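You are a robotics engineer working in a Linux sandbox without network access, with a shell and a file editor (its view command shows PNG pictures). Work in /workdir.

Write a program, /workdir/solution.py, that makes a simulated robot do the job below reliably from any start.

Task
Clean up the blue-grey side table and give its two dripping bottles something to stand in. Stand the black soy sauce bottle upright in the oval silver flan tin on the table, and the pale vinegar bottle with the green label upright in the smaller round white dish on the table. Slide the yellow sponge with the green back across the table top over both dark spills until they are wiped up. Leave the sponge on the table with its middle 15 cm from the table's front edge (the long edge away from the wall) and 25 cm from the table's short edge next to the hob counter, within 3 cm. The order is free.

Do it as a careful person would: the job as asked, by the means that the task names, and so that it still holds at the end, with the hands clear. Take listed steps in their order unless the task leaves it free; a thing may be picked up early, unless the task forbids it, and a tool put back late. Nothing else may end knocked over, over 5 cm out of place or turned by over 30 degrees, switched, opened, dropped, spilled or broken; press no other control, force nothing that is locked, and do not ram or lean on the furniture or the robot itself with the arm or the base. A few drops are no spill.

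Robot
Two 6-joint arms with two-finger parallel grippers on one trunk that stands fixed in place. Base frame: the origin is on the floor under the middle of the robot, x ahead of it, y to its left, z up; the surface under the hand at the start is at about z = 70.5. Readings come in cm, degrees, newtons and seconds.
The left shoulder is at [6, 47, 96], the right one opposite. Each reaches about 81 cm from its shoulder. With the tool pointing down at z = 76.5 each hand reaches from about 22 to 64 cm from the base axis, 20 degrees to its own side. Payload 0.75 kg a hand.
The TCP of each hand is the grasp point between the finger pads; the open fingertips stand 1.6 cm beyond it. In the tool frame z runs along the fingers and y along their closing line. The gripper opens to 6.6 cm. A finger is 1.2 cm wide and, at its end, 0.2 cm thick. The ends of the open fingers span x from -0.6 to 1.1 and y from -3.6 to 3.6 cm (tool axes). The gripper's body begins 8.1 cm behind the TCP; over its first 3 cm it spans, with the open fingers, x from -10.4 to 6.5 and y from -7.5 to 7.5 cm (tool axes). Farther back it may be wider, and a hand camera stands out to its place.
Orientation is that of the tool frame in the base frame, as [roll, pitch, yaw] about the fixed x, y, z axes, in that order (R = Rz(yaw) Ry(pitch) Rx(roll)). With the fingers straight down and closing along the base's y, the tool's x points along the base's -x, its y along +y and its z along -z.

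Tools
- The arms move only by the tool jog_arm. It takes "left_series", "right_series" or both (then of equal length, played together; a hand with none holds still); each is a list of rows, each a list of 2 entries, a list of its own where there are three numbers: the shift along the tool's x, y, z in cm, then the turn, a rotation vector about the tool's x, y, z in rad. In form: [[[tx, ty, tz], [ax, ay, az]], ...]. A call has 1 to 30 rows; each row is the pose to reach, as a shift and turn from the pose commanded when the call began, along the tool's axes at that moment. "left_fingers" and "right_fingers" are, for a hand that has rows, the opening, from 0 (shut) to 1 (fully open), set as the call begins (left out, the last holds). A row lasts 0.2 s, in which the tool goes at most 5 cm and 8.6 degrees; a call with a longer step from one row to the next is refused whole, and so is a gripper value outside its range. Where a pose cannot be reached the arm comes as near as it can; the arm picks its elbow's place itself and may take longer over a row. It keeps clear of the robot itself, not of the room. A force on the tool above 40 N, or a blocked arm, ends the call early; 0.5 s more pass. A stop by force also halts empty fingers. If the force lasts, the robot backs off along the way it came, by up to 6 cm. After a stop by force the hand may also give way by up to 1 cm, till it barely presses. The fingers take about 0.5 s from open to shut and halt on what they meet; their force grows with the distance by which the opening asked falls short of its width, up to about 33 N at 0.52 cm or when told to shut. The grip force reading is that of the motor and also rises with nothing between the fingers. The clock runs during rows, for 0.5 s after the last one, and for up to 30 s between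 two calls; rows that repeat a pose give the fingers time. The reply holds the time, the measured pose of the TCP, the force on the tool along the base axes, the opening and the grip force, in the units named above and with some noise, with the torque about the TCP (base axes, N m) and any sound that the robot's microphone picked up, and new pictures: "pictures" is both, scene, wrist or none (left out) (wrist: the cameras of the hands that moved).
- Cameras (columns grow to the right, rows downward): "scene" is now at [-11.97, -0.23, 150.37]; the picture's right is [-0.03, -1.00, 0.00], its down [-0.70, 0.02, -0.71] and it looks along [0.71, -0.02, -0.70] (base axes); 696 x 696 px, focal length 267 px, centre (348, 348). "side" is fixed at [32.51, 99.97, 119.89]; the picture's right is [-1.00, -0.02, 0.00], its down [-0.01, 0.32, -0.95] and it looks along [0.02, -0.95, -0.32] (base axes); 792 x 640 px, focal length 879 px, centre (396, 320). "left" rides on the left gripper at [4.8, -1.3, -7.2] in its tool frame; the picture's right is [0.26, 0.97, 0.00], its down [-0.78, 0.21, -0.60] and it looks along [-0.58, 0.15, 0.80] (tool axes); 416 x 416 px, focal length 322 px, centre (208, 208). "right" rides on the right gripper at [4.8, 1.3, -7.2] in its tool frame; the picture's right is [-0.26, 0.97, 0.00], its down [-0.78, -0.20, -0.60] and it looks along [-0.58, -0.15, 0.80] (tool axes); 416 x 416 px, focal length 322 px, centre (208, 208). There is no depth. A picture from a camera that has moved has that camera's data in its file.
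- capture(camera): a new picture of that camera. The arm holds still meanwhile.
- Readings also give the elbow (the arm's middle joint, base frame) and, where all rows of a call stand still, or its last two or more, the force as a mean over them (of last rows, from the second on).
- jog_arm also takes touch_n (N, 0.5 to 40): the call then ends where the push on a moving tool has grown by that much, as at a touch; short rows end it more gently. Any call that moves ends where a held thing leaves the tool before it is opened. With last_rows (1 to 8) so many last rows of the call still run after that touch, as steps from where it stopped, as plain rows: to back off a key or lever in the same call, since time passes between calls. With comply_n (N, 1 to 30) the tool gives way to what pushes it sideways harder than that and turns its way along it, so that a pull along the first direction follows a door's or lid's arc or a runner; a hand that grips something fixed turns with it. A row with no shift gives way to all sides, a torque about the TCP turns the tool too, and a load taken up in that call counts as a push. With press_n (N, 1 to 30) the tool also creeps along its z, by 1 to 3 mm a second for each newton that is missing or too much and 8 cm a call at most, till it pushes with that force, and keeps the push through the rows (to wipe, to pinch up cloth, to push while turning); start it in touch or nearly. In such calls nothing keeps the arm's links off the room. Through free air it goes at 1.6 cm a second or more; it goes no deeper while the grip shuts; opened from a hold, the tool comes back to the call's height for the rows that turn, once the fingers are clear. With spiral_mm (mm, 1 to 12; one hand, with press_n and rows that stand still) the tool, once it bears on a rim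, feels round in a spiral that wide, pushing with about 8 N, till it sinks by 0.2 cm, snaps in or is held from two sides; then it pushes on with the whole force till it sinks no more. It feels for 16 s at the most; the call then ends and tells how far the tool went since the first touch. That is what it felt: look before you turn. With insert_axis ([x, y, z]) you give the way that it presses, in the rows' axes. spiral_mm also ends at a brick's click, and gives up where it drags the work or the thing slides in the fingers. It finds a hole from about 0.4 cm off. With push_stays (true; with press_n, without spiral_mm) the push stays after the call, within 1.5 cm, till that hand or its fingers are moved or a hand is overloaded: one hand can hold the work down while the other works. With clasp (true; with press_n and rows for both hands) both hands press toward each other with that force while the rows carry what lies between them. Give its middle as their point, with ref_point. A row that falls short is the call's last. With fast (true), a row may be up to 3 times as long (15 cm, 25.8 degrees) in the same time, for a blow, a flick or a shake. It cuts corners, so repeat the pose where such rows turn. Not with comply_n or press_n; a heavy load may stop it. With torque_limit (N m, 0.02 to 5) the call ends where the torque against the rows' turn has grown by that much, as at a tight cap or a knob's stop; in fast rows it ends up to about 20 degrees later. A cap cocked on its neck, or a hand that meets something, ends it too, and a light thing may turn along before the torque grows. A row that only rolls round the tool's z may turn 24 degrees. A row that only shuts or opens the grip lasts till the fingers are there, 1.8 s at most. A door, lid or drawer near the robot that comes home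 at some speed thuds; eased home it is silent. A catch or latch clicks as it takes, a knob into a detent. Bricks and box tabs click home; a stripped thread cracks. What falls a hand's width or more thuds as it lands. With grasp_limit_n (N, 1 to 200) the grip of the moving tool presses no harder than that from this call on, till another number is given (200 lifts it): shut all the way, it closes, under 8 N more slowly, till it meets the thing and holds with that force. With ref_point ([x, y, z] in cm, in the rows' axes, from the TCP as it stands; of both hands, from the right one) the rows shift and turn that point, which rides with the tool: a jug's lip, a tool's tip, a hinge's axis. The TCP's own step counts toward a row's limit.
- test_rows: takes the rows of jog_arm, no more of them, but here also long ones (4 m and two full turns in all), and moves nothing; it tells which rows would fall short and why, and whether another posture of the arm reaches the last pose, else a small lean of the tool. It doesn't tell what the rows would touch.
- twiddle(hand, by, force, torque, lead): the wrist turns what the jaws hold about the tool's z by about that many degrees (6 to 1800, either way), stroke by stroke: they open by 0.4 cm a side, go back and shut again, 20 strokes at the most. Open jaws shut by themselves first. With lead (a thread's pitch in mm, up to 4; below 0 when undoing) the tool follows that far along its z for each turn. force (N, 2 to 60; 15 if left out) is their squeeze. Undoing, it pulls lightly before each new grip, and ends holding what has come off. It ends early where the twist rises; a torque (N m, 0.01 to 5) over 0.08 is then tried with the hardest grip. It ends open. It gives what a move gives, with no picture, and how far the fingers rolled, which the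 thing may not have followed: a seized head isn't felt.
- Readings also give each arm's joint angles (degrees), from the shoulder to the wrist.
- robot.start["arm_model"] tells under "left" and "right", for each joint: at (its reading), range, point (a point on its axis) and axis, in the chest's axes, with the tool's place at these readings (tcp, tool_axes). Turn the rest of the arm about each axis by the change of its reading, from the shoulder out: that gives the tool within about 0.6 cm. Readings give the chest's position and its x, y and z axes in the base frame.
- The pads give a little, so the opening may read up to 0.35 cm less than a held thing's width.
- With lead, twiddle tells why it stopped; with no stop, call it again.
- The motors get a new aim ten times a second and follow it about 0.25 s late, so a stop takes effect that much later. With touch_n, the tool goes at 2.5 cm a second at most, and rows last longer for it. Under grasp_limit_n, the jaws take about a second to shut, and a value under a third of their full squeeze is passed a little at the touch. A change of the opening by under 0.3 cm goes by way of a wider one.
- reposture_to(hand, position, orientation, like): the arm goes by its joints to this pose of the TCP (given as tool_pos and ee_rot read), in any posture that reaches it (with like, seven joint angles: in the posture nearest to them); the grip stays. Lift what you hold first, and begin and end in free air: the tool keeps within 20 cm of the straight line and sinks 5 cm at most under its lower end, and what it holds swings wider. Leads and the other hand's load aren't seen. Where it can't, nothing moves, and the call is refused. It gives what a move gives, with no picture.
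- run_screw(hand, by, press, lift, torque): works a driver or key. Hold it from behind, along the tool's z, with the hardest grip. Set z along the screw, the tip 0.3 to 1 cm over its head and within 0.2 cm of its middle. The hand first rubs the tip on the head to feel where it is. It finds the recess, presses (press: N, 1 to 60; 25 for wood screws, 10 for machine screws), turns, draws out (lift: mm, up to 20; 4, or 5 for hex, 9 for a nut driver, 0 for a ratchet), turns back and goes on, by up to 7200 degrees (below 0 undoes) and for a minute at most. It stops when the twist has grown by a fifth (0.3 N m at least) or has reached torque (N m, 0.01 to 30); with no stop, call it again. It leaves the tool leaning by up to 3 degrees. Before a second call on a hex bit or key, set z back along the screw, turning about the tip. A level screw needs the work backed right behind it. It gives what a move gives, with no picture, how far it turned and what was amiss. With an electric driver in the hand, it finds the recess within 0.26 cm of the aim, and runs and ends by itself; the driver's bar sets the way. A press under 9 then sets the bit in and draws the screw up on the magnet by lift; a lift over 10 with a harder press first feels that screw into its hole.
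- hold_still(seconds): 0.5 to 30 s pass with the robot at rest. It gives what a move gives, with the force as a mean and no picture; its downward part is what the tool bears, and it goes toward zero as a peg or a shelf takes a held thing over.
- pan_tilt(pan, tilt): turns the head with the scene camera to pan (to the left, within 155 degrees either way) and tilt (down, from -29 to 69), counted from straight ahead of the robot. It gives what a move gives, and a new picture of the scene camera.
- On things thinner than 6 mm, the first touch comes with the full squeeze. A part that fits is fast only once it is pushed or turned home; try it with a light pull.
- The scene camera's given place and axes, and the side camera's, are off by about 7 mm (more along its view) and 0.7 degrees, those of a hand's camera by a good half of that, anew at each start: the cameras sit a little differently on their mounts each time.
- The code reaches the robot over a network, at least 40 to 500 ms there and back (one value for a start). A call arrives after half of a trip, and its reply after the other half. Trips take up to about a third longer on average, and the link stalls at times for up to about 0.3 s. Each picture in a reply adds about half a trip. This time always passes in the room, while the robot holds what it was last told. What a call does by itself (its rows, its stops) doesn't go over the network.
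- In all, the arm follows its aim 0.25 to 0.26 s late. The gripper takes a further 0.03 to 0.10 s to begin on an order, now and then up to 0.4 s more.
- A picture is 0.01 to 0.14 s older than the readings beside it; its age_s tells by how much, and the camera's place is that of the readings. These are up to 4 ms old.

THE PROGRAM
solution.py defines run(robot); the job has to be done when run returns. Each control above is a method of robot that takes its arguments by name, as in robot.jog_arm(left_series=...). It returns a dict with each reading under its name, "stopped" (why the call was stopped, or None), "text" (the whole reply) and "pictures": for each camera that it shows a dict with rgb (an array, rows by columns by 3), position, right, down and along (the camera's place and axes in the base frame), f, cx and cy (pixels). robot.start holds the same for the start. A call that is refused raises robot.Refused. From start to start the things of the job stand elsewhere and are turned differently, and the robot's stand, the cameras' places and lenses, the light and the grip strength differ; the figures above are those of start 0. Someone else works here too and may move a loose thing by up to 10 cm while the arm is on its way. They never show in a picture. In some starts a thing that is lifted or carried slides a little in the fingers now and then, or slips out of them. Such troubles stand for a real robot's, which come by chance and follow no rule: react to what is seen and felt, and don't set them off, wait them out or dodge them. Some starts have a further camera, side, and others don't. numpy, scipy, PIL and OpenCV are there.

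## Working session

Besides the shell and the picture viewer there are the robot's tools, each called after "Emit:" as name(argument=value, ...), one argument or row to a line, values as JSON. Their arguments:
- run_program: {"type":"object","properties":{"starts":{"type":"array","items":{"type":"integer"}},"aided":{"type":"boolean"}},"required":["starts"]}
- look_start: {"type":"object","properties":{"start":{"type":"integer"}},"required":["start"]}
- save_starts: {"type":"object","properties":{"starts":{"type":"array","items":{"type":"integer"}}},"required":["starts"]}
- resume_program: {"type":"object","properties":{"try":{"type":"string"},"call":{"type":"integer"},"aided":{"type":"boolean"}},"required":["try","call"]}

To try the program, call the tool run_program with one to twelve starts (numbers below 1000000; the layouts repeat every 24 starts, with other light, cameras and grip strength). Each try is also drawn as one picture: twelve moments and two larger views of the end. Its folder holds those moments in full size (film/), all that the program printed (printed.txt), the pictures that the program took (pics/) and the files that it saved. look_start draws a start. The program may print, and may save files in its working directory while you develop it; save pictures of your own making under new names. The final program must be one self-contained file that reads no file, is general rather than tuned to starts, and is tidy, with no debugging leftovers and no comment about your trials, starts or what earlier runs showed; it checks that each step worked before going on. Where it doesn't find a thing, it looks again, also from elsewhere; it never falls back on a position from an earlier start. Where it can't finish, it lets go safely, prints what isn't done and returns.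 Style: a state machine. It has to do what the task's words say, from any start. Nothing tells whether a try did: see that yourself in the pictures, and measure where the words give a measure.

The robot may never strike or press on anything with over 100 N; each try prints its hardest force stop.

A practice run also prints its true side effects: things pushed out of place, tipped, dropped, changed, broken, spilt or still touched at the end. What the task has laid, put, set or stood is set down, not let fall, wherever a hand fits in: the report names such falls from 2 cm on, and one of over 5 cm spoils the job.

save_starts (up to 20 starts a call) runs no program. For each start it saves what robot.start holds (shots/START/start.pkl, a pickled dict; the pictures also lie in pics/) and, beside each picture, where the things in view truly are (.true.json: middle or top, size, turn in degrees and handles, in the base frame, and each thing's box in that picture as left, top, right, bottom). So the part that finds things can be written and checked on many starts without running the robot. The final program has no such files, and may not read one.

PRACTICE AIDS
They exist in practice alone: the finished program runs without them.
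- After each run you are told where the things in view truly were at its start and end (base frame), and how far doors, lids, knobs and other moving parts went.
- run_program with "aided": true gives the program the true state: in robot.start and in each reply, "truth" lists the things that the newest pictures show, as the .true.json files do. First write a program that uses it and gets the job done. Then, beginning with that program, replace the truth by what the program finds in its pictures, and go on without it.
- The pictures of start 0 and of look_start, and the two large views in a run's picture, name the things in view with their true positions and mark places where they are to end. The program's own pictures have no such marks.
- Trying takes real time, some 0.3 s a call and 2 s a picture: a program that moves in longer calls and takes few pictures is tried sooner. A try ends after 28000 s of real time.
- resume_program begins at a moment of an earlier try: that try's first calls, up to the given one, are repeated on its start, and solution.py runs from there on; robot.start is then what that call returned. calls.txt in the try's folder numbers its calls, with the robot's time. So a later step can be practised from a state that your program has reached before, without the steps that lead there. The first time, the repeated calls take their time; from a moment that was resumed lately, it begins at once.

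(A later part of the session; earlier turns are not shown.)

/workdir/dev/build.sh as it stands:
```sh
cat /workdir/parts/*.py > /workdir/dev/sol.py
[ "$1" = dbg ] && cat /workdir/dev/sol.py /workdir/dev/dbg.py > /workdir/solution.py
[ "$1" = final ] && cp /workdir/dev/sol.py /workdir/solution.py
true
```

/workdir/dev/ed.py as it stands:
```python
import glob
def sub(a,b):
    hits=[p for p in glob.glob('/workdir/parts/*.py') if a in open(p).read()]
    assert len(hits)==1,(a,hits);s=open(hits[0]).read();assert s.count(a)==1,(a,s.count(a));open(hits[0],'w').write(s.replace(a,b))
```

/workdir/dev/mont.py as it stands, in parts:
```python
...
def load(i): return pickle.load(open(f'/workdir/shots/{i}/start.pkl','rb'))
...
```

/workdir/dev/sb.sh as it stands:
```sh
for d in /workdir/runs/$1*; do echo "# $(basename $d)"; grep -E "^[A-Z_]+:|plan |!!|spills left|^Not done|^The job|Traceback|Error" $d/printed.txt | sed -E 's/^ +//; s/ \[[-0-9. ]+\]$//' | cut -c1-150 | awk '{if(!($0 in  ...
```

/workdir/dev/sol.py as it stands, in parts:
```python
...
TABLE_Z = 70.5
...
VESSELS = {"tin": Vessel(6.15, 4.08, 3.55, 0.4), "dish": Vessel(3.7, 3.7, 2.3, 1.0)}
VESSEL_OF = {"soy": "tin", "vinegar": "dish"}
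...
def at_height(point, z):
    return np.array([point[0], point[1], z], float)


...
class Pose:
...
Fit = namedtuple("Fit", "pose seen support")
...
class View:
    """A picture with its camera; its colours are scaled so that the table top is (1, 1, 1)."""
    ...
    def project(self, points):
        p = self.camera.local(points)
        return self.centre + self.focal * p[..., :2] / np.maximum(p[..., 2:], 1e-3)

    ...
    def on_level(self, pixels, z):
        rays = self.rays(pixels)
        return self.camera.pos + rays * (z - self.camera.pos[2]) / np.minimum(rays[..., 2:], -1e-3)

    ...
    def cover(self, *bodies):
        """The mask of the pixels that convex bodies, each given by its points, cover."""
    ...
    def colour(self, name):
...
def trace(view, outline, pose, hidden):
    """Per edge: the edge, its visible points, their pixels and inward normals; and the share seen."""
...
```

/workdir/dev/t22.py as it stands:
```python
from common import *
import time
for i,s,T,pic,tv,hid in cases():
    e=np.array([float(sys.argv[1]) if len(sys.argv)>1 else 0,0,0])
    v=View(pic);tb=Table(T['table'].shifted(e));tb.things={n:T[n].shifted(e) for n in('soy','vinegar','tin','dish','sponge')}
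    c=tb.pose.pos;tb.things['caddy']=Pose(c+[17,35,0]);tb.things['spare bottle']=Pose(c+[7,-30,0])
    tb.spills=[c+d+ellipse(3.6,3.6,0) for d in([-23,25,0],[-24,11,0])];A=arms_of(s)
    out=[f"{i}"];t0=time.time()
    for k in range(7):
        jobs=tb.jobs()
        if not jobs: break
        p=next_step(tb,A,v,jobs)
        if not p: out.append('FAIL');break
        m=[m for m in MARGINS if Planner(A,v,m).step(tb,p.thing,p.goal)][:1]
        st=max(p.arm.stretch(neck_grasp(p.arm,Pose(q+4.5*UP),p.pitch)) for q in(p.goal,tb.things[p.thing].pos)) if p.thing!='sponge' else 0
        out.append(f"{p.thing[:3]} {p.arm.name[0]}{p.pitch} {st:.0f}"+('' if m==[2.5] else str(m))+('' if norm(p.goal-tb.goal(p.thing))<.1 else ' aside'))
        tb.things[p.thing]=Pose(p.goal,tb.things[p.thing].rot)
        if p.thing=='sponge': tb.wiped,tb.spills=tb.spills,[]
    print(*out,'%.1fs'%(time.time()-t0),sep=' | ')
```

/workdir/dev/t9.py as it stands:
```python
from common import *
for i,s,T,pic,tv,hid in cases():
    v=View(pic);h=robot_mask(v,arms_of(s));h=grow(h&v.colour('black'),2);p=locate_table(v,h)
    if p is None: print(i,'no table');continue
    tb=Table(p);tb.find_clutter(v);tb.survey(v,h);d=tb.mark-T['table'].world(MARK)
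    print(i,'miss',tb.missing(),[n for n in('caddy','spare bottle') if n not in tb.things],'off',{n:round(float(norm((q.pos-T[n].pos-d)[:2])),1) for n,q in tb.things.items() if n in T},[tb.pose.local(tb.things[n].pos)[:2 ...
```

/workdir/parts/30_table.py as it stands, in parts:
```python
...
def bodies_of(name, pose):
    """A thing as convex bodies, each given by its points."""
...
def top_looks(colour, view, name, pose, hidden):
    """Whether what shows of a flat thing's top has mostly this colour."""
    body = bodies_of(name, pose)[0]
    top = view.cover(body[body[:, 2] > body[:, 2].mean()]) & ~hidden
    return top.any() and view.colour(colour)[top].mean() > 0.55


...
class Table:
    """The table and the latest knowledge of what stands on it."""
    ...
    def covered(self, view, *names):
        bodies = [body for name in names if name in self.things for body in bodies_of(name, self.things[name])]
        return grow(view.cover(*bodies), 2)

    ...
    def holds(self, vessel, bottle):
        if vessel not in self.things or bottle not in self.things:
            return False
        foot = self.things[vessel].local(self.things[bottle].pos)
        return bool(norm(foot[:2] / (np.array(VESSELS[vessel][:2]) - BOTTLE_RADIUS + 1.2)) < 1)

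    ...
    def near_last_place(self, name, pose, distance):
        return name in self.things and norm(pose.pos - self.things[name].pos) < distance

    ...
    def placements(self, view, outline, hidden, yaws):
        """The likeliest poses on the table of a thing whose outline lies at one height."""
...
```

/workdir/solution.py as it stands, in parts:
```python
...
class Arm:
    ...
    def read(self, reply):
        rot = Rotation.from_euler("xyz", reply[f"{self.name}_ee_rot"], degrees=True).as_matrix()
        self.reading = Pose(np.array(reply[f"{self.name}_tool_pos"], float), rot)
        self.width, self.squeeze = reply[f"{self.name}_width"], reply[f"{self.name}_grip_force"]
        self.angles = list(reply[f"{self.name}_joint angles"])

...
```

```bash
cd /workdir/dev && cat > /tmp/e.py <<'E'
import sys;sys.path.insert(0,'/workdir/dev')
from ed import sub
sub('''        options = [(0.0, None)]
        guesses = self.placements(view, outline, hidden, range(0, 180, 15) if name == "tin" else [0])
        if name in self.things:
            guesses.append(self.things[name])
            seen = trace(view, outline, self.things[name], hidden)[1]
            if seen < 0.25 or any(self.holds(name, bottle) for bottle in standing):
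                options.append((STAYING_BONUS, Fit(self.things[name], 0.0, 0.0)))
''','''        options = [(0.0, None)]
        guesses = self.placements(view, outline, hidden, range(0, 180, 15) if name == "tin" else [0])
        if name in self.things:
            guesses.append(self.things[name])
            seen = trace(view, outline, self.things[name], hidden)[1]
            if seen < 0.25 or any(self.holds(name, bottle) for bottle in standing):
                options.append((UNMOVED_BONUS, Fit(self.things[name], 0.0, 0.0)))
''')
sub('''                options.append((fit.seen * (fit.support - 0.6) + 0.05 * self.near_last_place(name, fit.pose, 0.5), fit))
''','''                unmoved = np.mean([self.near_last_place(name, fit.pose, distance) for distance in (0.5, 2.5)])
                options.append((fit.seen * (fit.support - 0.6) + UNMOVED_BONUS * unmoved, fit))
''')
sub('''SPILL_COUNT = 2
''','''SPILL_COUNT = 2
UNMOVED_BONUS = 0.14
''')
sub('''            return (r > 1.05 * b) & (r < 2.3 * b) & (g < 1.05 * r)
''','''            return (r > 1.05 * b) & (r < 2.3 * b) & (g < 1.05 * r)
''')
E
python /tmp/e.py; sh build.sh; cat > t35.py <<'E'
"""colour shares of the vessels' tops in recorded surveys"""
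from common import *
out=[]
for d in sorted(glob.glob('/workdir/runs/00[89]*')):
    L=pickle.load(open(d+'/log.pkl','rb'));N=[x for x in pickle.load(open(d+'/notes.pkl','rb')) if x[0]=='survey']
    for x in N[:26]:
        n,k,r=L[x[1]]
        if k.get('camera')!='scene': continue
        v=View(r['pictures']['scene']);hid=np.unpackbits(x[7])[:696*696].reshape(696,696)>0
        tb=Table(Pose(*x[3]));tb.things={m:Pose(*p) for m,p in x[4].items()}
        hid=hid|tb.covered(v,*VESSEL_OF,'spare bottle','sponge');be,bl=v.colour('beige'),v.colour('black')
        for m in VESSELS:
            if m in tb.things:
                body=bodies_of(m,tb.things[m])[0];top=v.cover(body[body[:,2]>body[:,2].mean()])&~hid
                if top.sum()>30: out.append((float((be&~bl)[top].mean()),float(be[top].mean()),float(np.median(v.tones['light'][top])),float(np.median(v.tones['warm'][top])),d[-11:],x[1],m,int(top.sum())))
out.sort();print(len(out))
for o in out[:30]: print('%.2f %.2f light %.2f warm %.2f'%o[:4],*o[4:])
print('lowest light')
for o in sorted(out,key=lambda o:o[2])[:12]: print('%.2f %.2f light %.2f warm %.2f'%o[:4],*o[4:])
E
python t35.py; python ov.py 009 41/20 2 1
```

```text
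548
0.24 0.85 light 0.45 warm 0.10 009_start41 20 tin 46
0.44 0.53 light 0.62 warm 0.28 009_start62 84 tin 178
0.45 0.55 light 0.59 warm 0.27 009_start62 81 tin 178
0.45 0.72 light 0.56 warm 0.14 009_start42 90 tin 53
0.45 0.53 light 0.56 warm 0.27 009_start62 94 tin 176
0.45 0.61 light 0.69 warm 0.12 008_start33 114 tin 77
0.46 0.52 light 0.59 warm 0.37 009_start43 40 tin 255
0.46 0.52 light 0.59 warm 0.36 009_start43 98 tin 255
0.46 0.52 light 0.60 warm 0.37 009_start43 42 tin 253
0.46 0.53 light 0.59 warm 0.35 009_start43 38 tin 255
0.46 0.53 light 0.57 warm 0.35 009_start43 71 tin 255
0.46 0.54 light 0.56 warm 0.35 009_start43 76 tin 255
0.46 0.54 light 0.57 warm 0.34 009_start43 73 tin 255
0.47 0.55 light 0.59 warm 0.27 009_start62 67 tin 176
0.47 0.56 light 0.59 warm 0.27 009_start62 72 tin 178
0.47 0.73 light 0.53 warm 0.12 009_start42 65 tin 49
0.47 0.53 light 0.60 warm 0.36 009_start43 88 tin 253
0.47 0.54 light 0.60 warm 0.34 009_start43 85 tin 253
0.48 0.53 light 0.59 warm 0.28 009_start62 39 tin 176
0.48 0.56 light 0.60 warm 0.28 009_start62 35 tin 178
0.48 0.55 light 0.59 warm 0.27 009_start62 69 tin 177
0.48 0.56 light 0.59 warm 0.32 008_start40 37 tin 120
0.49 0.78 light 0.54 warm 0.14 009_start42 70 tin 51
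0.49 0.56 light 0.60 warm 0.27 009_start62 37 tin 177
0.49 0.58 light 0.60 warm 0.31 008_start40 67 tin 120
0.49 0.59 light 0.59 warm 0.32 008_start40 70 tin 120
0.50 0.57 light 0.59 warm 0.32 008_start40 82 tin 120
0.50 0.60 light 0.59 warm 0.30 008_start40 65 tin 120
0.50 0.60 light 0.59 warm 0.29 008_start40 91 tin 120
0.50 0.72 light 0.55 warm 0.10 009_start42 67 tin 50
lowest light
0.24 0.85 light 0.45 warm 0.10 009_start41 20 tin 46
0.47 0.73 light 0.53 warm 0.12 009_start42 65 tin 49
0.49 0.78 light 0.54 warm 0.14 009_start42 70 tin 51
0.50 0.72 light 0.55 warm 0.10 009_start42 67 tin 50
0.45 0.72 light 0.56 warm 0.14 009_start42 90 tin 53
0.52 0.78 light 0.56 warm 0.12 009_start42 82 tin 50
0.51 0.80 light 0.56 warm 0.12 009_start42 35 tin 51
0.46 0.54 light 0.56 warm 0.35 009_start43 76 tin 255
0.45 0.53 light 0.56 warm 0.27 009_start62 94 tin 176
0.46 0.53 light 0.57 warm 0.35 009_start43 71 tin 255
0.46 0.54 light 0.57 warm 0.34 009_start43 73 tin 255
0.54 0.76 light 0.58 warm 0.13 009_start42 39 tin 46
```

View /workdir/v/a.png

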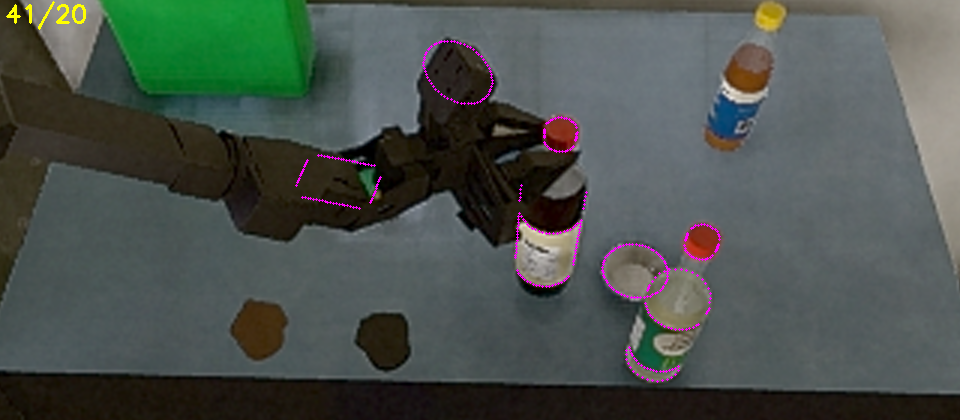

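```bash
cd /workdir/dev && cat > /tmp/e.py <<'E'
import sys;sys.path.insert(0,'/workdir/dev')
from ed import sub
sub('''            if possible and fit.support > 0.7 and fit.seen > 0.2 and top_looks("beige", view, name, fit.pose, hidden):
                unmoved = np.mean([self.near_last_place(name, fit.pose, distance) for distance in (0.5, 2.5)])
''','''            unmoved = np.mean([self.near_last_place(name, fit.pose, distance) for distance in (0.5, 2.5)])
            beige, black = (top_share(colour, view, name, fit.pose, hidden) for colour in ("beige", "black"))
            if possible and fit.support > 0.7 and fit.seen > 0.2 and beige > 0.5 - 0.3 * unmoved and black < 0.5:
''')
sub('''def top_looks(colour, view, name, pose, hidden):
    """Whether what shows of a flat thing's top has mostly this colour."""
''','''def top_share(colour, view, name, pose, hidden):
    """How much of what shows of a flat thing's top has this colour."""
''')
sub('''    return top.any() and view.colour(colour)[top].mean() > 0.55
''','''    return view.colour(colour)[top].sum() / max(top.sum(), 1)
''')
sub('''if top_looks("green", view, "sponge", pose, hidden))''','''if top_share("green", view, "sponge", pose, hidden) > 0.55)''')
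E
python /tmp/e.py; sh build.sh; cat > t35.py <<'E'
"""colour shares of the vessels' tops in recorded surveys"""
from common import *
out=[];sp=[]
for d in sorted(glob.glob('/workdir/runs/00[789]*')):
    L=pickle.load(open(d+'/log.pkl','rb'));N=[x for x in pickle.load(open(d+'/notes.pkl','rb')) if x[0]=='survey']
    for x in N[:26]:
        n,k,r=L[x[1]]
        if k.get('camera')!='scene': continue
        v=View(r['pictures']['scene']);hid=np.unpackbits(x[7])[:696*696].reshape(696,696)>0
        tb=Table(Pose(*x[3]));tb.things={m:Pose(*p) for m,p in x[4].items()}
        hid=hid|tb.covered(v,*VESSEL_OF,'spare bottle','sponge')
        if x is N[0]:
            for s in x[5]:
                p=Pose(at_height(v.on_level(v.project(s.mean(0)),TABLE_Z+2.3),TABLE_Z));sp.append([top_share(c,v,'dish',p,hid) for c in('beige','black')])
        for m,b in zip(VESSELS,VESSEL_OF):
            if m in tb.things and trace(v,partial(vessel_outline,m),tb.things[m],hid)[1]>.25:
                out.append((*[top_share(c,v,m,tb.things[m],hid) for c in('beige','black')],d[-11:],x[1],m,tb.holds(m,b)))
for m in VESSELS:
  for h in(False,True):
    o=[x for x in out if x[4:]==(m,h)];print(m,h,len(o),'beige',np.sort([x[0] for x in o])[:10],'black',np.sort([x[1] for x in o])[-8:])
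print('spills',np.array(sorted(sp))[-14:].T)
E
python t35.py; python t9.py | cut -c1-150
```

```text
tin False 199 beige [0.6  0.6  0.61 0.63 0.74 0.76 0.77 0.78 0.79 0.8 ] black [0.23 0.24 0.24 0.26 0.27 0.28 0.35 0.7 ]
tin True 174 beige [0.41 0.41 0.42 0.43 0.43 0.43 0.44 0.44 0.44 0.44] black [0.48 0.48 0.48 0.48 0.48 0.5  0.5  0.51]
dish False 349 beige [0.86 0.86 0.87 0.87 0.87 0.87 0.87 0.87 0.88 0.88] black [0.06 0.09 0.09 0.1  0.12 0.12 0.13 0.14]
dish True 25 beige [0.68 0.83 0.85 0.86 0.86 0.87 0.87 0.88 0.89 0.89] black [0.01 0.01 0.02 0.02 0.02 0.02 0.02 0.02]
spills [[0.24 0.24 0.24 0.25 0.25 0.25 0.25 0.26 0.27 0.28 0.28 0.29 0.29 0.34]
 [0.38 0.67 0.65 0.61 0.39 0.65 0.54 0.66 0.68 0.42 0.56 0.58 0.65 0.61]]
0 miss [] ['caddy'] off {'soy': 0.5, 'vinegar': 0.6, 'sponge': 0.6, 'tin': 0.4, 'dish': 0.5} [[8.0, -30.0]] [0.06, 0.07]
1 miss [] ['caddy', 'spare bottle'] off {'soy': 0.3, 'vinegar': 0.7, 'sponge': 0.3, 'tin': 0.5, 'dish': 0.8} [] [0.06, 0.07]
2 miss [] [] off {'soy': 0.8, 'vinegar': 1.5, 'sponge': 0.4, 'tin': 0.9, 'dish': 1.3} [[16.0, 35.0], [5.0, -29.0]] [0.07, 0.08]
3 miss [] ['spare bottle'] off {'soy': 0.7, 'vinegar': 0.7, 'sponge': 0.8, 'tin': 0.9, 'dish': 1.0} [[16.0, 35.0]] [0.05, 0.06]
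4 miss [] [] off {'soy': 0.5, 'vinegar': 0.5, 'sponge': 0.4, 'tin': 0.5, 'dish': 0.5} [[17.0, 36.0], [5.0, -30.0]] [0.07, 0.07]
5 miss [] ['spare bottle'] off {'soy': 0.4, 'vinegar': 1.2, 'sponge': 0.3, 'tin': 0.4, 'dish': 1.2} [[18.0, 41.0]] [0.06, 0.06]
6 miss [] ['spare bottle'] off {'soy': 0.4, 'vinegar': 0.7, 'sponge': 0.2, 'tin': 0.3, 'dish': 0.4} [[17.0, 35.0]] [0.05, 0.06]
7 miss [] [] off {'soy': 0.3, 'vinegar': 0.3, 'sponge': 0.2, 'tin': 0.1, 'dish': 0.2} [[19.0, 43.0], [7.0, -30.0]] [0.06, 0.06]
8 miss [] [] off {'soy': 0.5, 'vinegar': 0.6, 'sponge': 0.3, 'tin': 0.2, 'dish': 0.7} [[17.0, 35.0], [7.0, -30.0]] [0.06, 0.09]
9 miss [] ['caddy'] off {'soy': 0.8, 'vinegar': 0.7, 'sponge': 0.4, 'tin': 0.4, 'dish': 0.4} [[7.0, -31.0]] [0.06, 0.08]
10 miss [] [] off {'soy': 0.3, 'vinegar': 0.9, 'sponge': 0.5, 'tin': 0.8, 'dish': 0.8} [[18.0, 41.0], [7.0, -31.0]] [0.07, 0.09]
11 miss [] ['caddy', 'spare bottle'] off {'soy': 0.1, 'vinegar': 0.1, 'sponge': 0.1, 'tin': 0.2, 'dish': 0.1} [] [0.07, 0.07]
12 miss ['sponge'] ['caddy'] off {'soy': 0.4, 'vinegar': 0.5, 'tin': 0.5, 'dish': 0.4} [[8.0, -30.0]] [0.05, 0.05]
13 miss [] ['caddy', 'spare bottle'] off {'soy': 0.5, 'vinegar': 0.5, 'sponge': 0.5, 'tin': 0.6, 'dish': 0.7} [] [0.06, 0.06]
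14 miss [] ['caddy', 'spare bottle'] off {'soy': 0.4, 'vinegar': 0.6, 'sponge': 0.2, 'tin': 0.2, 'dish': 0.6} [] [0.05, 0.08]
15 miss [] ['caddy', 'spare bottle'] off {'soy': 0.1, 'vinegar': 0.1, 'sponge': 0.2, 'tin': 0.0, 'dish': 0.3} [] [0.05, 0.08]
16 miss ['dish'] ['spare bottle'] off {'soy': 0.1, 'vinegar': 0.2, 'sponge': 0.3, 'tin': 0.3} [[27.0, 31.0]] [0.06, 0.07]
17 miss [] [] off {'soy': 0.8, 'vinegar': 0.9, 'sponge': 0.6, 'tin': 0.7, 'dish': 0.8} [[17.0, 34.0], [7.0, -31.0]] [0.05, 0.06]
18 miss [] [] off {'soy': 0.3, 'vinegar': 0.3, 'sponge': 0.1, 'tin': 0.2, 'dish': 0.2} [[17.0, 35.0], [7.0, -31.0]] [0.08, 0.09]
19 miss [] [] off {'soy': 0.3, 'vinegar': 0.2, 'sponge': 0.4, 'tin': 0.3, 'dish': 0.1} [[33.0, 30.0], [7.0, -30.0]] [0.05, 0.08]
```

```bash
cd /workdir/dev && python t22.py; python t22.py 3 | grep -E "FAIL|aside|\["; python mock.py
```

```text
0 | spo l90 0 | soy r25 50 | vin r40 50 | 0.4s
1 | soy r18 51 | spo l90 0 | vin r48 44 | 0.4s
2 | soy l40 51 | spo l90 0 | vin r48 40 | 0.4s
3 | soy l25 50 | spo l90 0 | vin r48 49 | 0.6s
4 | spo l90 0 | soy l48 50 | vin r40 51 | 0.4s
5 | soy r48 48 | spo l90 0 | vin r48 49 | 0.5s
6 | soy l32 50 | spo l90 0 | vin r48 45 | 0.4s
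7 | soy r40 49 | spo l90 0 | vin r48 29 | 0.4s
8 | soy l18 51 | spo l90 0 | vin r48 47 | 0.5s
9 | soy r10 52 | spo l90 0 | vin r48 48 | 0.5s
10 | soy l18 51 | spo l90 0 | vin r48 42 | 0.5s
11 | spo l90 0[1.3] | soy r32 50 | vin r40 51 | 1.7s
12 | soy r18 51 | spo l90 0 | vin r48 43 | 0.5s
13 | soy r40 49 | spo l90 0 | vin r48 45 | 0.4s
14 | soy r25 51 | spo l90 0 | vin r48 46 | 0.4s
15 | soy r40 51 | spo l90 0 | vin r48 50 | 0.5s
16 | soy r32 50 | spo l90 0 | vin r18 51 | 0.6s
17 | soy l18 51 | spo l90 0 | vin r48 34 | 0.4s
18 | soy l32 49 | spo l90 0 | vin r48 41 | 0.5s
19 | soy r48 51 | spo l90 0 | vin r48 39 | 0.5s
The job is done.
0 () sim 136 calls 47 room 2.9 reach 53.1 cpu 1.4 {'sponge': 1, 'soy': 1, 'vinegar': 1}
The job is done.
1 () sim 133 calls 46 room 2.9 reach 55.2 cpu 1.4 {'soy': 1, 'sponge': 1, 'vinegar': 1}
The job is done.
2 () sim 133 calls 46 room 2.8 reach 55.7 cpu 1.3 {'soy': 1, 'sponge': 1, 'vinegar': 1}
The job is done.
3 () sim 137 calls 47 room 2.9 reach 55.2 cpu 1.4 {'soy': 1, 'sponge': 1, 'vinegar': 1}
The job is done.
4 () sim 134 calls 46 room 2.8 reach 55.2 cpu 1.3 {'sponge': 1, 'soy': 1, 'vinegar': 1}
The job is done.
5 () sim 131 calls 45 room 2.8 reach 55.7 cpu 1.3 {'soy': 1, 'sponge': 1, 'vinegar': 1}
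The job is done.
6 () sim 134 calls 46 room 2.7 reach 53.6 cpu 1.3 {'soy': 1, 'sponge': 1, 'vinegar': 1}
The job is done.
7 () sim 128 calls 45 room 2.7 reach 55.2 cpu 1.3 {'soy': 1, 'sponge': 1, 'vinegar': 1}
The job is done.
8 () sim 136 calls 46 room 2.2 reach 57.3 cpu 1.4 {'soy': 1, 'sponge': 1, 'vinegar': 1}
The job is done.
9 () sim 135 calls 46 room 2.8 reach 55.2 cpu 1.4 {'soy': 1, 'sponge': 1, 'vinegar': 1}
The job is done.
10 () sim 137 calls 46 room 2.9 reach 55.2 cpu 1.4 {'soy': 1, 'sponge': 1, 'vinegar': 1}
The job is done.
11 () sim 138 calls 48 room 2.2 reach 55.2 cpu 2.3 {'sponge': 1, 'soy': 1, 'vinegar': 1}
The job is done.
12 () sim 137 calls 46 room 2.9 reach 55.2 cpu 1.4 {'soy': 1, 'sponge': 1, 'vinegar': 1}
The job is done.
13 () sim 131 calls 45 room 2.6 reach 55.2 cpu 1.3 {'soy': 1, 'sponge': 1, 'vinegar': 1}
The job is done.
14 () sim 132 calls 46 room 2.9 reach 55.2 cpu 1.3 {'soy': 1, 'sponge': 1, 'vinegar': 1}
The job is done.
15 () sim 135 calls 46 room 2.8 reach 55.2 cpu 1.4 {'soy': 1, 'sponge': 1, 'vinegar': 1}
The job is done.
16 () sim 139 calls 47 room 1.8 reach 55.2 cpu 1.5 {'soy': 1, 'sponge': 1, 'vinegar': 1}
The job is done.
17 () sim 133 calls 46 room 2.9 reach 55.2 cpu 1.3 {'soy': 1, 'sponge': 1, 'vinegar': 1}
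The job is done.
18 () sim 134 calls 46 room 2.8 reach 55.2 cpu 1.4 {'soy': 1, 'sponge': 1, 'vinegar': 1}
The job is done.
19 () sim 133 calls 46 room 2.3 reach 53.7 cpu 1.4 {'soy': 1, 'sponge': 1, 'vinegar': 1}
```

```bash
cd /workdir/dev && cat > /tmp/e.py <<'E'
import sys;sys.path.insert(0,'/workdir/dev')
from ed import sub
sub('''beige > 0.5 - 0.3 * unmoved and black < 0.5:''','''min(beige, 1 - black) > 0.5 - 0.3 * unmoved:''')
E
python /tmp/e.py; sh build.sh dbg; python -c "import ast;ast.parse(open('/workdir/solution.py').read())"; python mock.py stop | grep -vE "^The job" | awk '/^[0-9]/{n++} /Not done|DROP|Error/{print} END{print n}'
```

```text
Not done: the soy bottle is not seen upright in the tin.
20
```

Emit:
run_program(
  starts=[41,65,81,49,58,84,64,32,59,48,27,53],
)

```text
start 41: the program ran to its end; ended at 146 s after 94 calls; force stops 0; side effects: none; picture: runs/010_start41/film.png
truly, at the start (base frame, cm): soy sauce bottle middle [35.1, -6.2, 81.5], turned 16.0 degrees; flan mould middle [57.5, 0.0, 72.3], turned 78.0 degrees; cane vinegar bottle middle [27.6, -18.5, 81.5], turned -66.0 degrees; dipping dish middle [37.4, -16.9, 71.7], turned 96.0 degrees; sponge middle [48.8, 17.7, 72.1]; side table top top [53.0, 0.0, 70.5], turned 180.0 degrees; fish sauce bottle middle [60.0, -30.0, 80.0], turned 180.0 degrees; utensil caddy middle [70.0, 35.0, 79.0], turned 180.0 degrees
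truly, at the end (base frame, cm): soy sauce bottle middle [57.3, 0.1, 81.9], turned 34.0 degrees; flan mould middle [57.4, 0.0, 72.3], turned 78.0 degrees; cane vinegar bottle middle [37.4, -16.6, 82.5], turned -75.0 degrees; dipping dish middle [37.4, -16.7, 71.7], turned 96.0 degrees; sponge middle [36.6, 30.0, 72.1]; side table top top [53.0, 0.0, 70.5], turned 180.0 degrees; fish sauce bottle middle [60.0, -30.0, 80.0], turned 180.0 degrees
                                                                                                                                                                                                                                                                                                                                                                                                                                                                                                                                                                                                                                                                                                                                                                                                                                                                                                                                                                                                                                                                                                                                                                                                                                                                                                                                                                                                                                                                                                                                                                                                                                                                                                                                                                                                                                                                                                                                                                                                                             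                                                                                                                                                                                                                                                                                                                                                                                                                                                                                                                                                       
real 684 cpu 8

start 65: the program ran to its end; ended at 166 s after 111 calls; force stops 0; side effects: none; picture: runs/010_start65/film.png
truly, at the start (base frame, cm): soy sauce bottle middle [35.1, -6.2, 81.5], turned 16.0 degrees; flan mould middle [57.5, 0.0, 72.3], turned 78.0 degrees; cane vinegar bottle middle [27.6, -18.5, 81.5], turned -66.0 degrees; dipping dish middle [37.4, -16.9, 71.7], turned 96.0 degrees; sponge middle [48.8, 17.7, 72.1]; side table top top [53.0, 0.0, 70.5], turned 180.0 degrees
truly, at the end (base frame, cm): soy sauce bottle middle [57.5, -0.3, 81.9], turned 34.0 degrees; flan mould middle [57.5, 0.0, 72.3], turned 78.0 degrees; cane vinegar bottle middle [37.7, -16.8, 82.6], turned -86.0 degrees; dipping dish middle [37.7, -16.7, 71.7], turned 96.0 degrees; sponge middle [36.9, 29.7, 72.1]; side table top top [53.0, 0.0, 70.5], turned 180.0 degrees; fish sauce bottle middle [60.0, -30.0, 80.0], turned 180.0 degrees
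                                                                                                                                                                                                                                                                                                                                                                                                                                                                                                                                                                                                                                                                                                                                                                                                                                                                                                                                                                                                                                                                                                                                                                                                                                                                                                                                                                                                                                                                                                                                                                                                                                                                                                                                                                                                                                                                                                                                                                                                                                                                                                                                                                                                                                                                                                                                                                                                                                                                                                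                                                                                   
real 757 cpu 10

start 81: the program ran to its end; ended at 186 s after 117 calls; force stops 0; side effects: none; picture: runs/010_start81/film.png
truly, at the start (base frame, cm): soy sauce bottle middle [41.8, -0.8, 81.5], turned -177.0 degrees; flan mould middle [60.6, -1.6, 72.3], turned 7.0 degrees; cane vinegar bottle middle [45.0, -27.4, 81.5], turned -50.0 degrees; dipping dish middle [57.7, -18.7, 71.7], turned 51.0 degrees; sponge middle [61.6, 21.8, 72.1]; side table top top [63.0, 0.0, 70.5], turned 180.0 degrees
truly, at the end (base frame, cm): soy sauce bottle middle [60.4, -1.5, 81.9], turned 171.0 degrees; flan mould middle [60.6, -1.6, 72.3], turned 7.0 degrees; cane vinegar bottle middle [57.8, -18.6, 82.6], turned -52.0 degrees; dipping dish middle [57.8, -18.6, 71.7], turned 51.0 degrees; sponge middle [47.2, 29.5, 72.1]; side table top top [63.0, 0.0, 70.5], turned 180.0 degrees
                                                                                                                                                                                                                                                                                                                                                                                                                                                                                                                                                                                                                                                                                                                                                                                                                                                                                                                                                                                                                                                                                                                                                                                                                                                                                                                                                                                                                                          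                                                                                                                                                                                                                                                                                                                                                                                                                                                                                                                                                                                                                                                                                                                                                                                                                                                                                                                                                                                                                                                                                                                                         
real 780 cpu 10

start 49: the program ran to its end; ended at 169 s after 110 calls; force stops 0; side effects: none; picture: runs/010_start49/film.png
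truly, at the start (base frame, cm): soy sauce bottle middle [36.8, -5.0, 81.5], turned -128.0 degrees; flan mould middle [61.1, -5.3, 72.3], turned -9.0 degrees; cane vinegar bottle middle [41.0, -28.7, 81.5], turned -37.0 degrees; dipping dish middle [55.4, -22.8, 71.7], turned -102.0 degrees; sponge middle [54.1, 8.9, 72.1]; side table top top [63.0, -5.0, 70.5], turned -180.0 degrees
truly, at the end (base frame, cm): soy sauce bottle middle [61.4, -5.2, 81.9], turned -143.0 degrees; flan mould middle [61.1, -5.3, 72.3], turned -9.0 degrees; cane vinegar bottle middle [55.6, -22.7, 82.5], turned -39.0 degrees; dipping dish middle [55.5, -22.9, 71.7], turned -102.0 degrees; sponge middle [47.3, 25.0, 72.1]; side table top top [63.0, -5.0, 70.5], turned -180.0 degrees
                                                                                                                                                                                                                                                                                                                                                                                                                                                                                                                                                                                                                                                                                                                                                                                                                                                                                                                                                                                                                                                                                                                                                                                                                                                                                                                                                                                                                                                                                                                                                                                                                                                                                 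                                                                                                                                                                                                                                                                                                                                                                                                                                                                                                                                                                                                                                                                                                                                                                                                                                                                                                  
real 764 cpu 10

start 58: the program ran to its end; ended at 169 s after 94 calls; force stops 0; side effects: none; picture: runs/010_start58/film.png
truly, at the start (base frame, cm): soy sauce bottle middle [29.1, -8.4, 81.5], turned 19.0 degrees; flan mould middle [59.5, 2.4, 72.3], turned 25.0 degrees; cane vinegar bottle middle [29.7, -26.9, 81.5], turned 5.0 degrees; dipping dish middle [47.4, -15.3, 71.7], turned 153.0 degrees; sponge middle [41.6, 1.5, 72.1]; side table top top [53.0, -5.0, 70.5], turned -180.0 degrees; utensil caddy middle [70.0, 30.0, 79.0], turned -180.0 degrees
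truly, at the end (base frame, cm): soy sauce bottle middle [59.4, 2.3, 81.9], turned 45.0 degrees; flan mould middle [59.5, 2.4, 72.3], turned 25.0 degrees; cane vinegar bottle middle [47.0, -15.6, 82.5], turned 3.0 degrees; dipping dish middle [46.9, -15.7, 71.7], turned 156.0 degrees; sponge middle [37.0, 24.9, 72.1]; side table top top [53.0, -5.0, 70.5], turned -180.0 degrees; fish sauce bottle middle [60.0, -35.0, 80.0], turned -180.0 degrees
                                                                                                                                                                                                                                                                                                                                                                                                                                                                                                                                                                                                                                                                                                                                                                                                                                                                                                                                                                                                                                                                                                                                                                                                                                                                                                                                                                                                                                                                                                                                                                                                                                                                                                                                                                                                                                                                                                                                                                                                                           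                                                                                                                                                                                                                                                                                                                                                                                                                                                                                                                                                         
real 770 cpu 9

start 84: the program ran to its end; ended at 193 s after 116 calls; force stops 0; side effects: none; picture: runs/010_start84/film.png
truly, at the start (base frame, cm): soy sauce bottle middle [36.3, -9.1, 81.5], turned -158.0 degrees; flan mould middle [67.7, -16.1, 72.3], turned 139.0 degrees; cane vinegar bottle middle [45.4, -34.1, 81.5], turned 139.0 degrees; dipping dish middle [58.5, -34.8, 71.7], turned 125.0 degrees; sponge middle [63.1, 10.9, 72.1]; side table top top [63.0, -10.0, 70.5], turned 180.0 degrees; fish sauce bottle middle [70.0, -40.0, 80.0], turned 180.0 degrees
truly, at the end (base frame, cm): soy sauce bottle middle [67.6, -16.3, 81.9], turned -179.0 degrees; flan mould middle [67.7, -16.2, 72.3], turned 139.0 degrees; cane vinegar bottle middle [58.8, -34.8, 82.5], turned 135.0 degrees; dipping dish middle [58.6, -34.9, 71.7], turned 126.0 degrees; sponge middle [47.0, 19.7, 72.1]; side table top top [63.0, -10.0, 70.5], turned 180.0 degrees
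                                                                                                                                                                                                                                                                                                                                                                                                                                                                                                                                                                                                                                                                                                                                                                                                                                                                                                                                                                                                                                                                                                                                                                                                                                                                                                                                                                                                                                                                                                                                                                                                                                                                                                                                                                                                                                                                                                                                                                                                                                                                                                                                                                                                                                                                                                                                                                                                                                                                                                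                                                                                   
real 827 cpu 11

start 64: the program ran to its end; ended at 173 s after 103 calls; force stops 0; side effects: none; picture: runs/010_start64/film.png
truly, at the start (base frame, cm): soy sauce bottle middle [39.7, -5.8, 81.5], turned -114.0 degrees; flan mould middle [54.0, -1.8, 72.3], turned -100.0 degrees; cane vinegar bottle middle [41.3, -22.6, 81.5], turned -6.0 degrees; dipping dish middle [69.5, -19.2, 71.7], turned -110.0 degrees; sponge middle [62.2, 16.6, 72.1]; side table top top [63.0, -5.0, 70.5], turned 180.0 degrees
truly, at the end (base frame, cm): soy sauce bottle middle [53.9, -2.0, 81.9], turned -121.0 degrees; flan mould middle [53.9, -1.8, 72.3], turned -100.0 degrees; cane vinegar bottle middle [68.8, -19.1, 82.6], turned -16.0 degrees; dipping dish middle [68.8, -19.2, 71.7], turned -113.0 degrees; sponge middle [46.1, 23.9, 72.1]; side table top top [63.0, -5.0, 70.5], turned 180.0 degrees
                                                                                                                                                                                                                                                                                                                                                                                                                                                                                                                                                                                                                                                                                                                                                                                                                                                                                                                                                                                                                                                                                                                                                                                                                                                                                                                                                                                                                              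                                                                                                                                                                                                                                                                                                                                                                                                                                                                                                                                                                                                                                                                                                                                                                                                                                                                                                                                                                                                                                                                                                                                                     
real 761 cpu 10

start 32: the program ran to its end; ended at 160 s after 95 calls; force stops 0; side effects: none; picture: runs/010_start32/film.png
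truly, at the start (base frame, cm): soy sauce bottle middle [31.6, 2.6, 81.5], turned -107.0 degrees; flan mould middle [64.4, 10.5, 72.3], turned 127.0 degrees; cane vinegar bottle middle [45.2, -18.6, 81.5], turned -146.0 degrees; dipping dish middle [47.3, -6.1, 71.7], turned 13.0 degrees; sponge middle [55.7, 26.5, 72.1]; side table top top [58.0, 5.0, 70.5], turned -180.0 degrees
truly, at the end (base frame, cm): soy sauce bottle middle [64.3, 10.1, 81.9], turned -79.0 degrees; flan mould middle [64.3, 10.4, 72.3], turned 127.0 degrees; cane vinegar bottle middle [47.3, -5.9, 82.5], turned -139.0 degrees; dipping dish middle [47.2, -5.9, 71.7], turned 13.0 degrees; sponge middle [41.8, 35.4, 72.1]; side table top top [58.0, 5.0, 70.5], turned -180.0 degrees
                                                                                                                                                                                                                                                                                                                                                                                                                                                                                                                                                                                                                                                                                                                                                                                                                                                                                                                                                                                                                                                                                                                                                                                                                                                                                                                                                                                                                                                                                                                                                                                                                                                                                       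                                                                                                                                                                                                                                                                                                                                                                                                                                                                                                                                                                                                                                                                                                                                                                                                                                                                                             
real 737 cpu 9

start 59: the program ran to its end; ended at 211 s after 128 calls; force stops 0; side effects: none; picture: runs/010_start59/film.png
truly, at the start (base frame, cm): soy sauce bottle middle [45.3, -13.7, 81.5], turned 66.0 degrees; flan mould middle [49.0, 2.2, 72.3], turned -86.0 degrees; cane vinegar bottle middle [50.4, -26.2, 81.5], turned -136.0 degrees; dipping dish middle [59.1, -10.4, 71.7], turned 99.0 degrees; sponge middle [60.9, 16.3, 72.1]; side table top top [63.0, 0.0, 70.5], turned -180.0 degrees
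truly, at the end (base frame, cm): soy sauce bottle middle [49.0, 2.3, 81.9], turned 75.0 degrees; flan mould middle [49.0, 2.2, 72.3], turned -86.0 degrees; cane vinegar bottle middle [59.0, -10.3, 82.5], turned -124.0 degrees; dipping dish middle [59.1, -10.3, 71.7], turned 99.0 degrees; sponge middle [47.4, 30.5, 72.1]; side table top top [63.0, 0.0, 70.5], turned -180.0 degrees
                                                                                                                                                                                                                                                                                                                                                                                                                                                                                                                                                                                                                                                                                                                                                                                                                                                                                                                                                                                                                                                                                                                                                                                                                                                                                                                                                                                                                                                                                                                                                                                                                                                                                                                                                                                                                                                                                                                                                                                                                                                                                              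                                                                                                                                                                                                                                                                                                                                                                                                                                                                                     
real 848 cpu 13

start 48: the program ran to its end; ended at 150 s after 96 calls; force stops 0; side effects: none; picture: runs/010_start48/film.png
truly, at the start (base frame, cm): soy sauce bottle middle [38.0, -19.4, 81.5], turned -164.0 degrees; flan mould middle [56.5, -2.3, 72.3], turned 110.0 degrees; cane vinegar bottle middle [45.9, -30.9, 81.5], turned -67.0 degrees; dipping dish middle [63.0, -18.5, 71.7], turned 88.0 degrees; sponge middle [47.5, 22.4, 72.1]; side table top top [58.0, -5.0, 70.5], turned -180.0 degrees
truly, at the end (base frame, cm): soy sauce bottle middle [56.6, -2.0, 81.9], turned -164.0 degrees; flan mould middle [56.5, -2.3, 72.3], turned 110.0 degrees; cane vinegar bottle middle [62.8, -18.2, 82.5], turned -63.0 degrees; dipping dish middle [62.9, -18.3, 71.7], turned 89.0 degrees; sponge middle [41.8, 25.1, 72.1]; side table top top [58.0, -5.0, 70.5], turned -180.0 degrees
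                                                                                                                                                                                                                                                                                                                                                                                                                                                                                                                                                                                                                                                                                                                                                                                                                                                                                                                                                                                                                                                                                                                                                                                                                                                                                                                                                                                                                                                                                                                                                                                                                                                                                                                                                                                                                                                                                                                                                                                                                                                                                                                                                                                                                                                                                                                                                                                                                                                                                                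                                                                                    
real 602 cpu 9

start 27: the program ran to its end; ended at 152 s after 96 calls; force stops 0; side effects: none; picture: runs/010_start27/film.png
truly, at the start (base frame, cm): soy sauce bottle middle [38.0, -6.0, 81.5], turned -34.0 degrees; flan mould middle [60.3, 7.5, 72.3], turned -98.0 degrees; cane vinegar bottle middle [41.5, -23.5, 81.5], turned 129.0 degrees; dipping dish middle [48.5, -5.0, 71.7], turned -171.0 degrees; sponge middle [58.5, 23.6, 72.1]; side table top top [58.0, 0.0, 70.5], turned 180.0 degrees; fish sauce bottle middle [65.0, -30.0, 80.0], turned 180.0 degrees
truly, at the end (base frame, cm): soy sauce bottle middle [60.4, 7.4, 81.9], turned -12.0 degrees; flan mould middle [60.3, 7.5, 72.3], turned -98.0 degrees; cane vinegar bottle middle [48.4, -4.8, 82.5], turned 140.0 degrees; dipping dish middle [48.2, -4.9, 71.7], turned -173.0 degrees; sponge middle [42.2, 29.8, 72.1]; side table top top [58.0, 0.0, 70.5], turned 180.0 degrees
                                                                                                                                                                                                                                                                                                                                                                                                                                                                                                                                                                                                                                                                                                                                                                                                                                                                                                                                                                                                                                                                                                                                                                                                                                                                                                                                                                      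                                                                                                                                                                                                                                                                                                                                                                                                                                                                                                                                                                                                                                                                                                                                                                                                                                                                                                                                                                                                                                                                                                                                                                                                              
real 724 cpu 9

start 53: the program ran to its end; ended at 144 s after 93 calls; force stops 0; side effects: none; picture: runs/010_start53/film.png
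truly, at the start (base frame, cm): soy sauce bottle middle [31.7, -9.1, 81.5], turned 105.0 degrees; flan mould middle [51.8, -9.7, 72.3], turned -55.0 degrees; cane vinegar bottle middle [40.5, -41.2, 81.5], turned 70.0 degrees; dipping dish middle [62.6, -28.9, 71.7], turned -73.0 degrees; sponge middle [51.4, 10.1, 72.1]; side table top top [58.0, -10.0, 70.5], turned 180.0 degrees; fish sauce bottle middle [65.0, -40.0, 80.0], turned 180.0 degrees
truly, at the end (base frame, cm): soy sauce bottle middle [51.8, -9.9, 81.9], turned 89.0 degrees; flan mould middle [51.8, -9.7, 72.3], turned -55.0 degrees; cane vinegar bottle middle [62.7, -28.8, 82.5], turned 79.0 degrees; dipping dish middle [62.6, -28.7, 71.7], turned -74.0 degrees; sponge middle [42.7, 19.7, 72.1]; side table top top [58.0, -10.0, 70.5], turned 180.0 degrees
                                                                                                                                                                                                                                                                                                                                                                                                                                                                                                                                                                                                                                                                                                                                                                                                                                                                                                                                                                                                                                                                                                                                                                                                                                                                                                                                                                                                                                                                                                                                                                                                                 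                                                                                                                                                                                                                                                                                                                                                                                                                                                                                                                                                                                                                                                                                                                                                                                                                                                                                                                                                                   
real 672 cpu 8
```

```bash
cd /workdir; sh dev/sb.sh 010; ls runs/010_start41/film
```

```text
# 010_start27
  plan soy left 25
  plan sponge left 90
  spills left 1 film [0.14, 0.02]
  spills left 0 film [0.02, 0.03]
  plan vinegar right 48
  The job is done.
# 010_start32
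  plan soy left 18
  plan sponge left 90
  spills left 1 film [0.13, 0.06]
  spills left 0 film [0.02, 0.03]
  plan vinegar right 48
  The job is done.
# 010_start41
  plan soy left 10
  plan sponge left 90
  spills left 1 film [0.14, 0.06]
  spills left 0 film [0.02, 0.04]
  plan vinegar right 48
  The job is done.
# 010_start48
  plan sponge left 90
  spills left 0 film [0.05, 0.12]
  plan soy right 18
  plan vinegar right 40 x2
  TAKE_BOTTLE: no longer where it was: soy
  The job is done.
# 010_start49
  plan soy right 10 x2
  TAKE_BOTTLE: the right arm was stopped: stopped in row 1 (right hand): the held thing left the tool; the commanded pose is now the measured one
  plan sponge left 90
  spills left 1 film [0.17, 0.08]
  spills left 0 film [0.03, 0.05]
  plan vinegar right 48
  The job is done.
# 010_start53
  plan soy right 48
  plan sponge left 90
  spills left 1 film [0.15, 0.06]
  spills left 0 film [0.02, 0.02]
  plan vinegar right 48
  The job is done.
# 010_start58
  plan soy left 10
  plan sponge left 90
  spills left 1 film [0.13, 0.05]
  spills left 0 film [0.03, 0.04]
  plan vinegar right 48
  The job is done.
# 010_start59
  plan sponge left 90
  spills left 1 film [0.16, 0.05]
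  spills left 0 film [0.01, 0.01]
  plan soy right 40
  plan vinegar right 40 x3
  TAKE_BOTTLE: the right arm was stopped: stopped in row 1 (right hand): the held thing left the tool; the commanded pose is now the measured one
  TAKE_BOTTLE: the right arm was stopped: stopped in row 2 (right hand): the held thing left the tool; the commanded pose is now the measured one
  The job is done.
# 010_start64
  plan soy right 25
  plan sponge left 90
  spills left 1 film [0.13, 0.07]
  spills left 0 film [0.02, 0.02]
  plan vinegar right 10
  The job is done.
# 010_start65
  plan soy left 10
  plan sponge left 90
  spills left 1 film [0.19, 0.07]
  spills left 0 film [0.03, 0.04]
  plan vinegar right 48 x2
  TAKE_BOTTLE: the right arm was stopped: stopped in row 6 (right hand): the held thing left the tool; the commanded pose is now the measured one
  The job is done.
# 010_start81
  plan soy right 18
  plan sponge left 90
  spills left 1 film [0.14, 0.09]
  spills left 0 film [0.05, 0.04]
  plan vinegar right 48 x2
  CARRY_BOTTLE: the hand's camera does not show the cap between the fingers x3
  The job is done.
# 010_start84
  plan soy right 10
  plan sponge left 90 x2
  spills left 1 film [0.17, 0.08]
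  spills left 0 film [0.02, 0.03]
  plan vinegar right 48
  The job is done.
00_0s.png
01_14s.png
02_27s.png
03_39s.png
04_51s.png
05_63s.png
06_88s.png
07_103s.png
08_117s.png
09_123s.png
10_134s.png
11_146s.png
```

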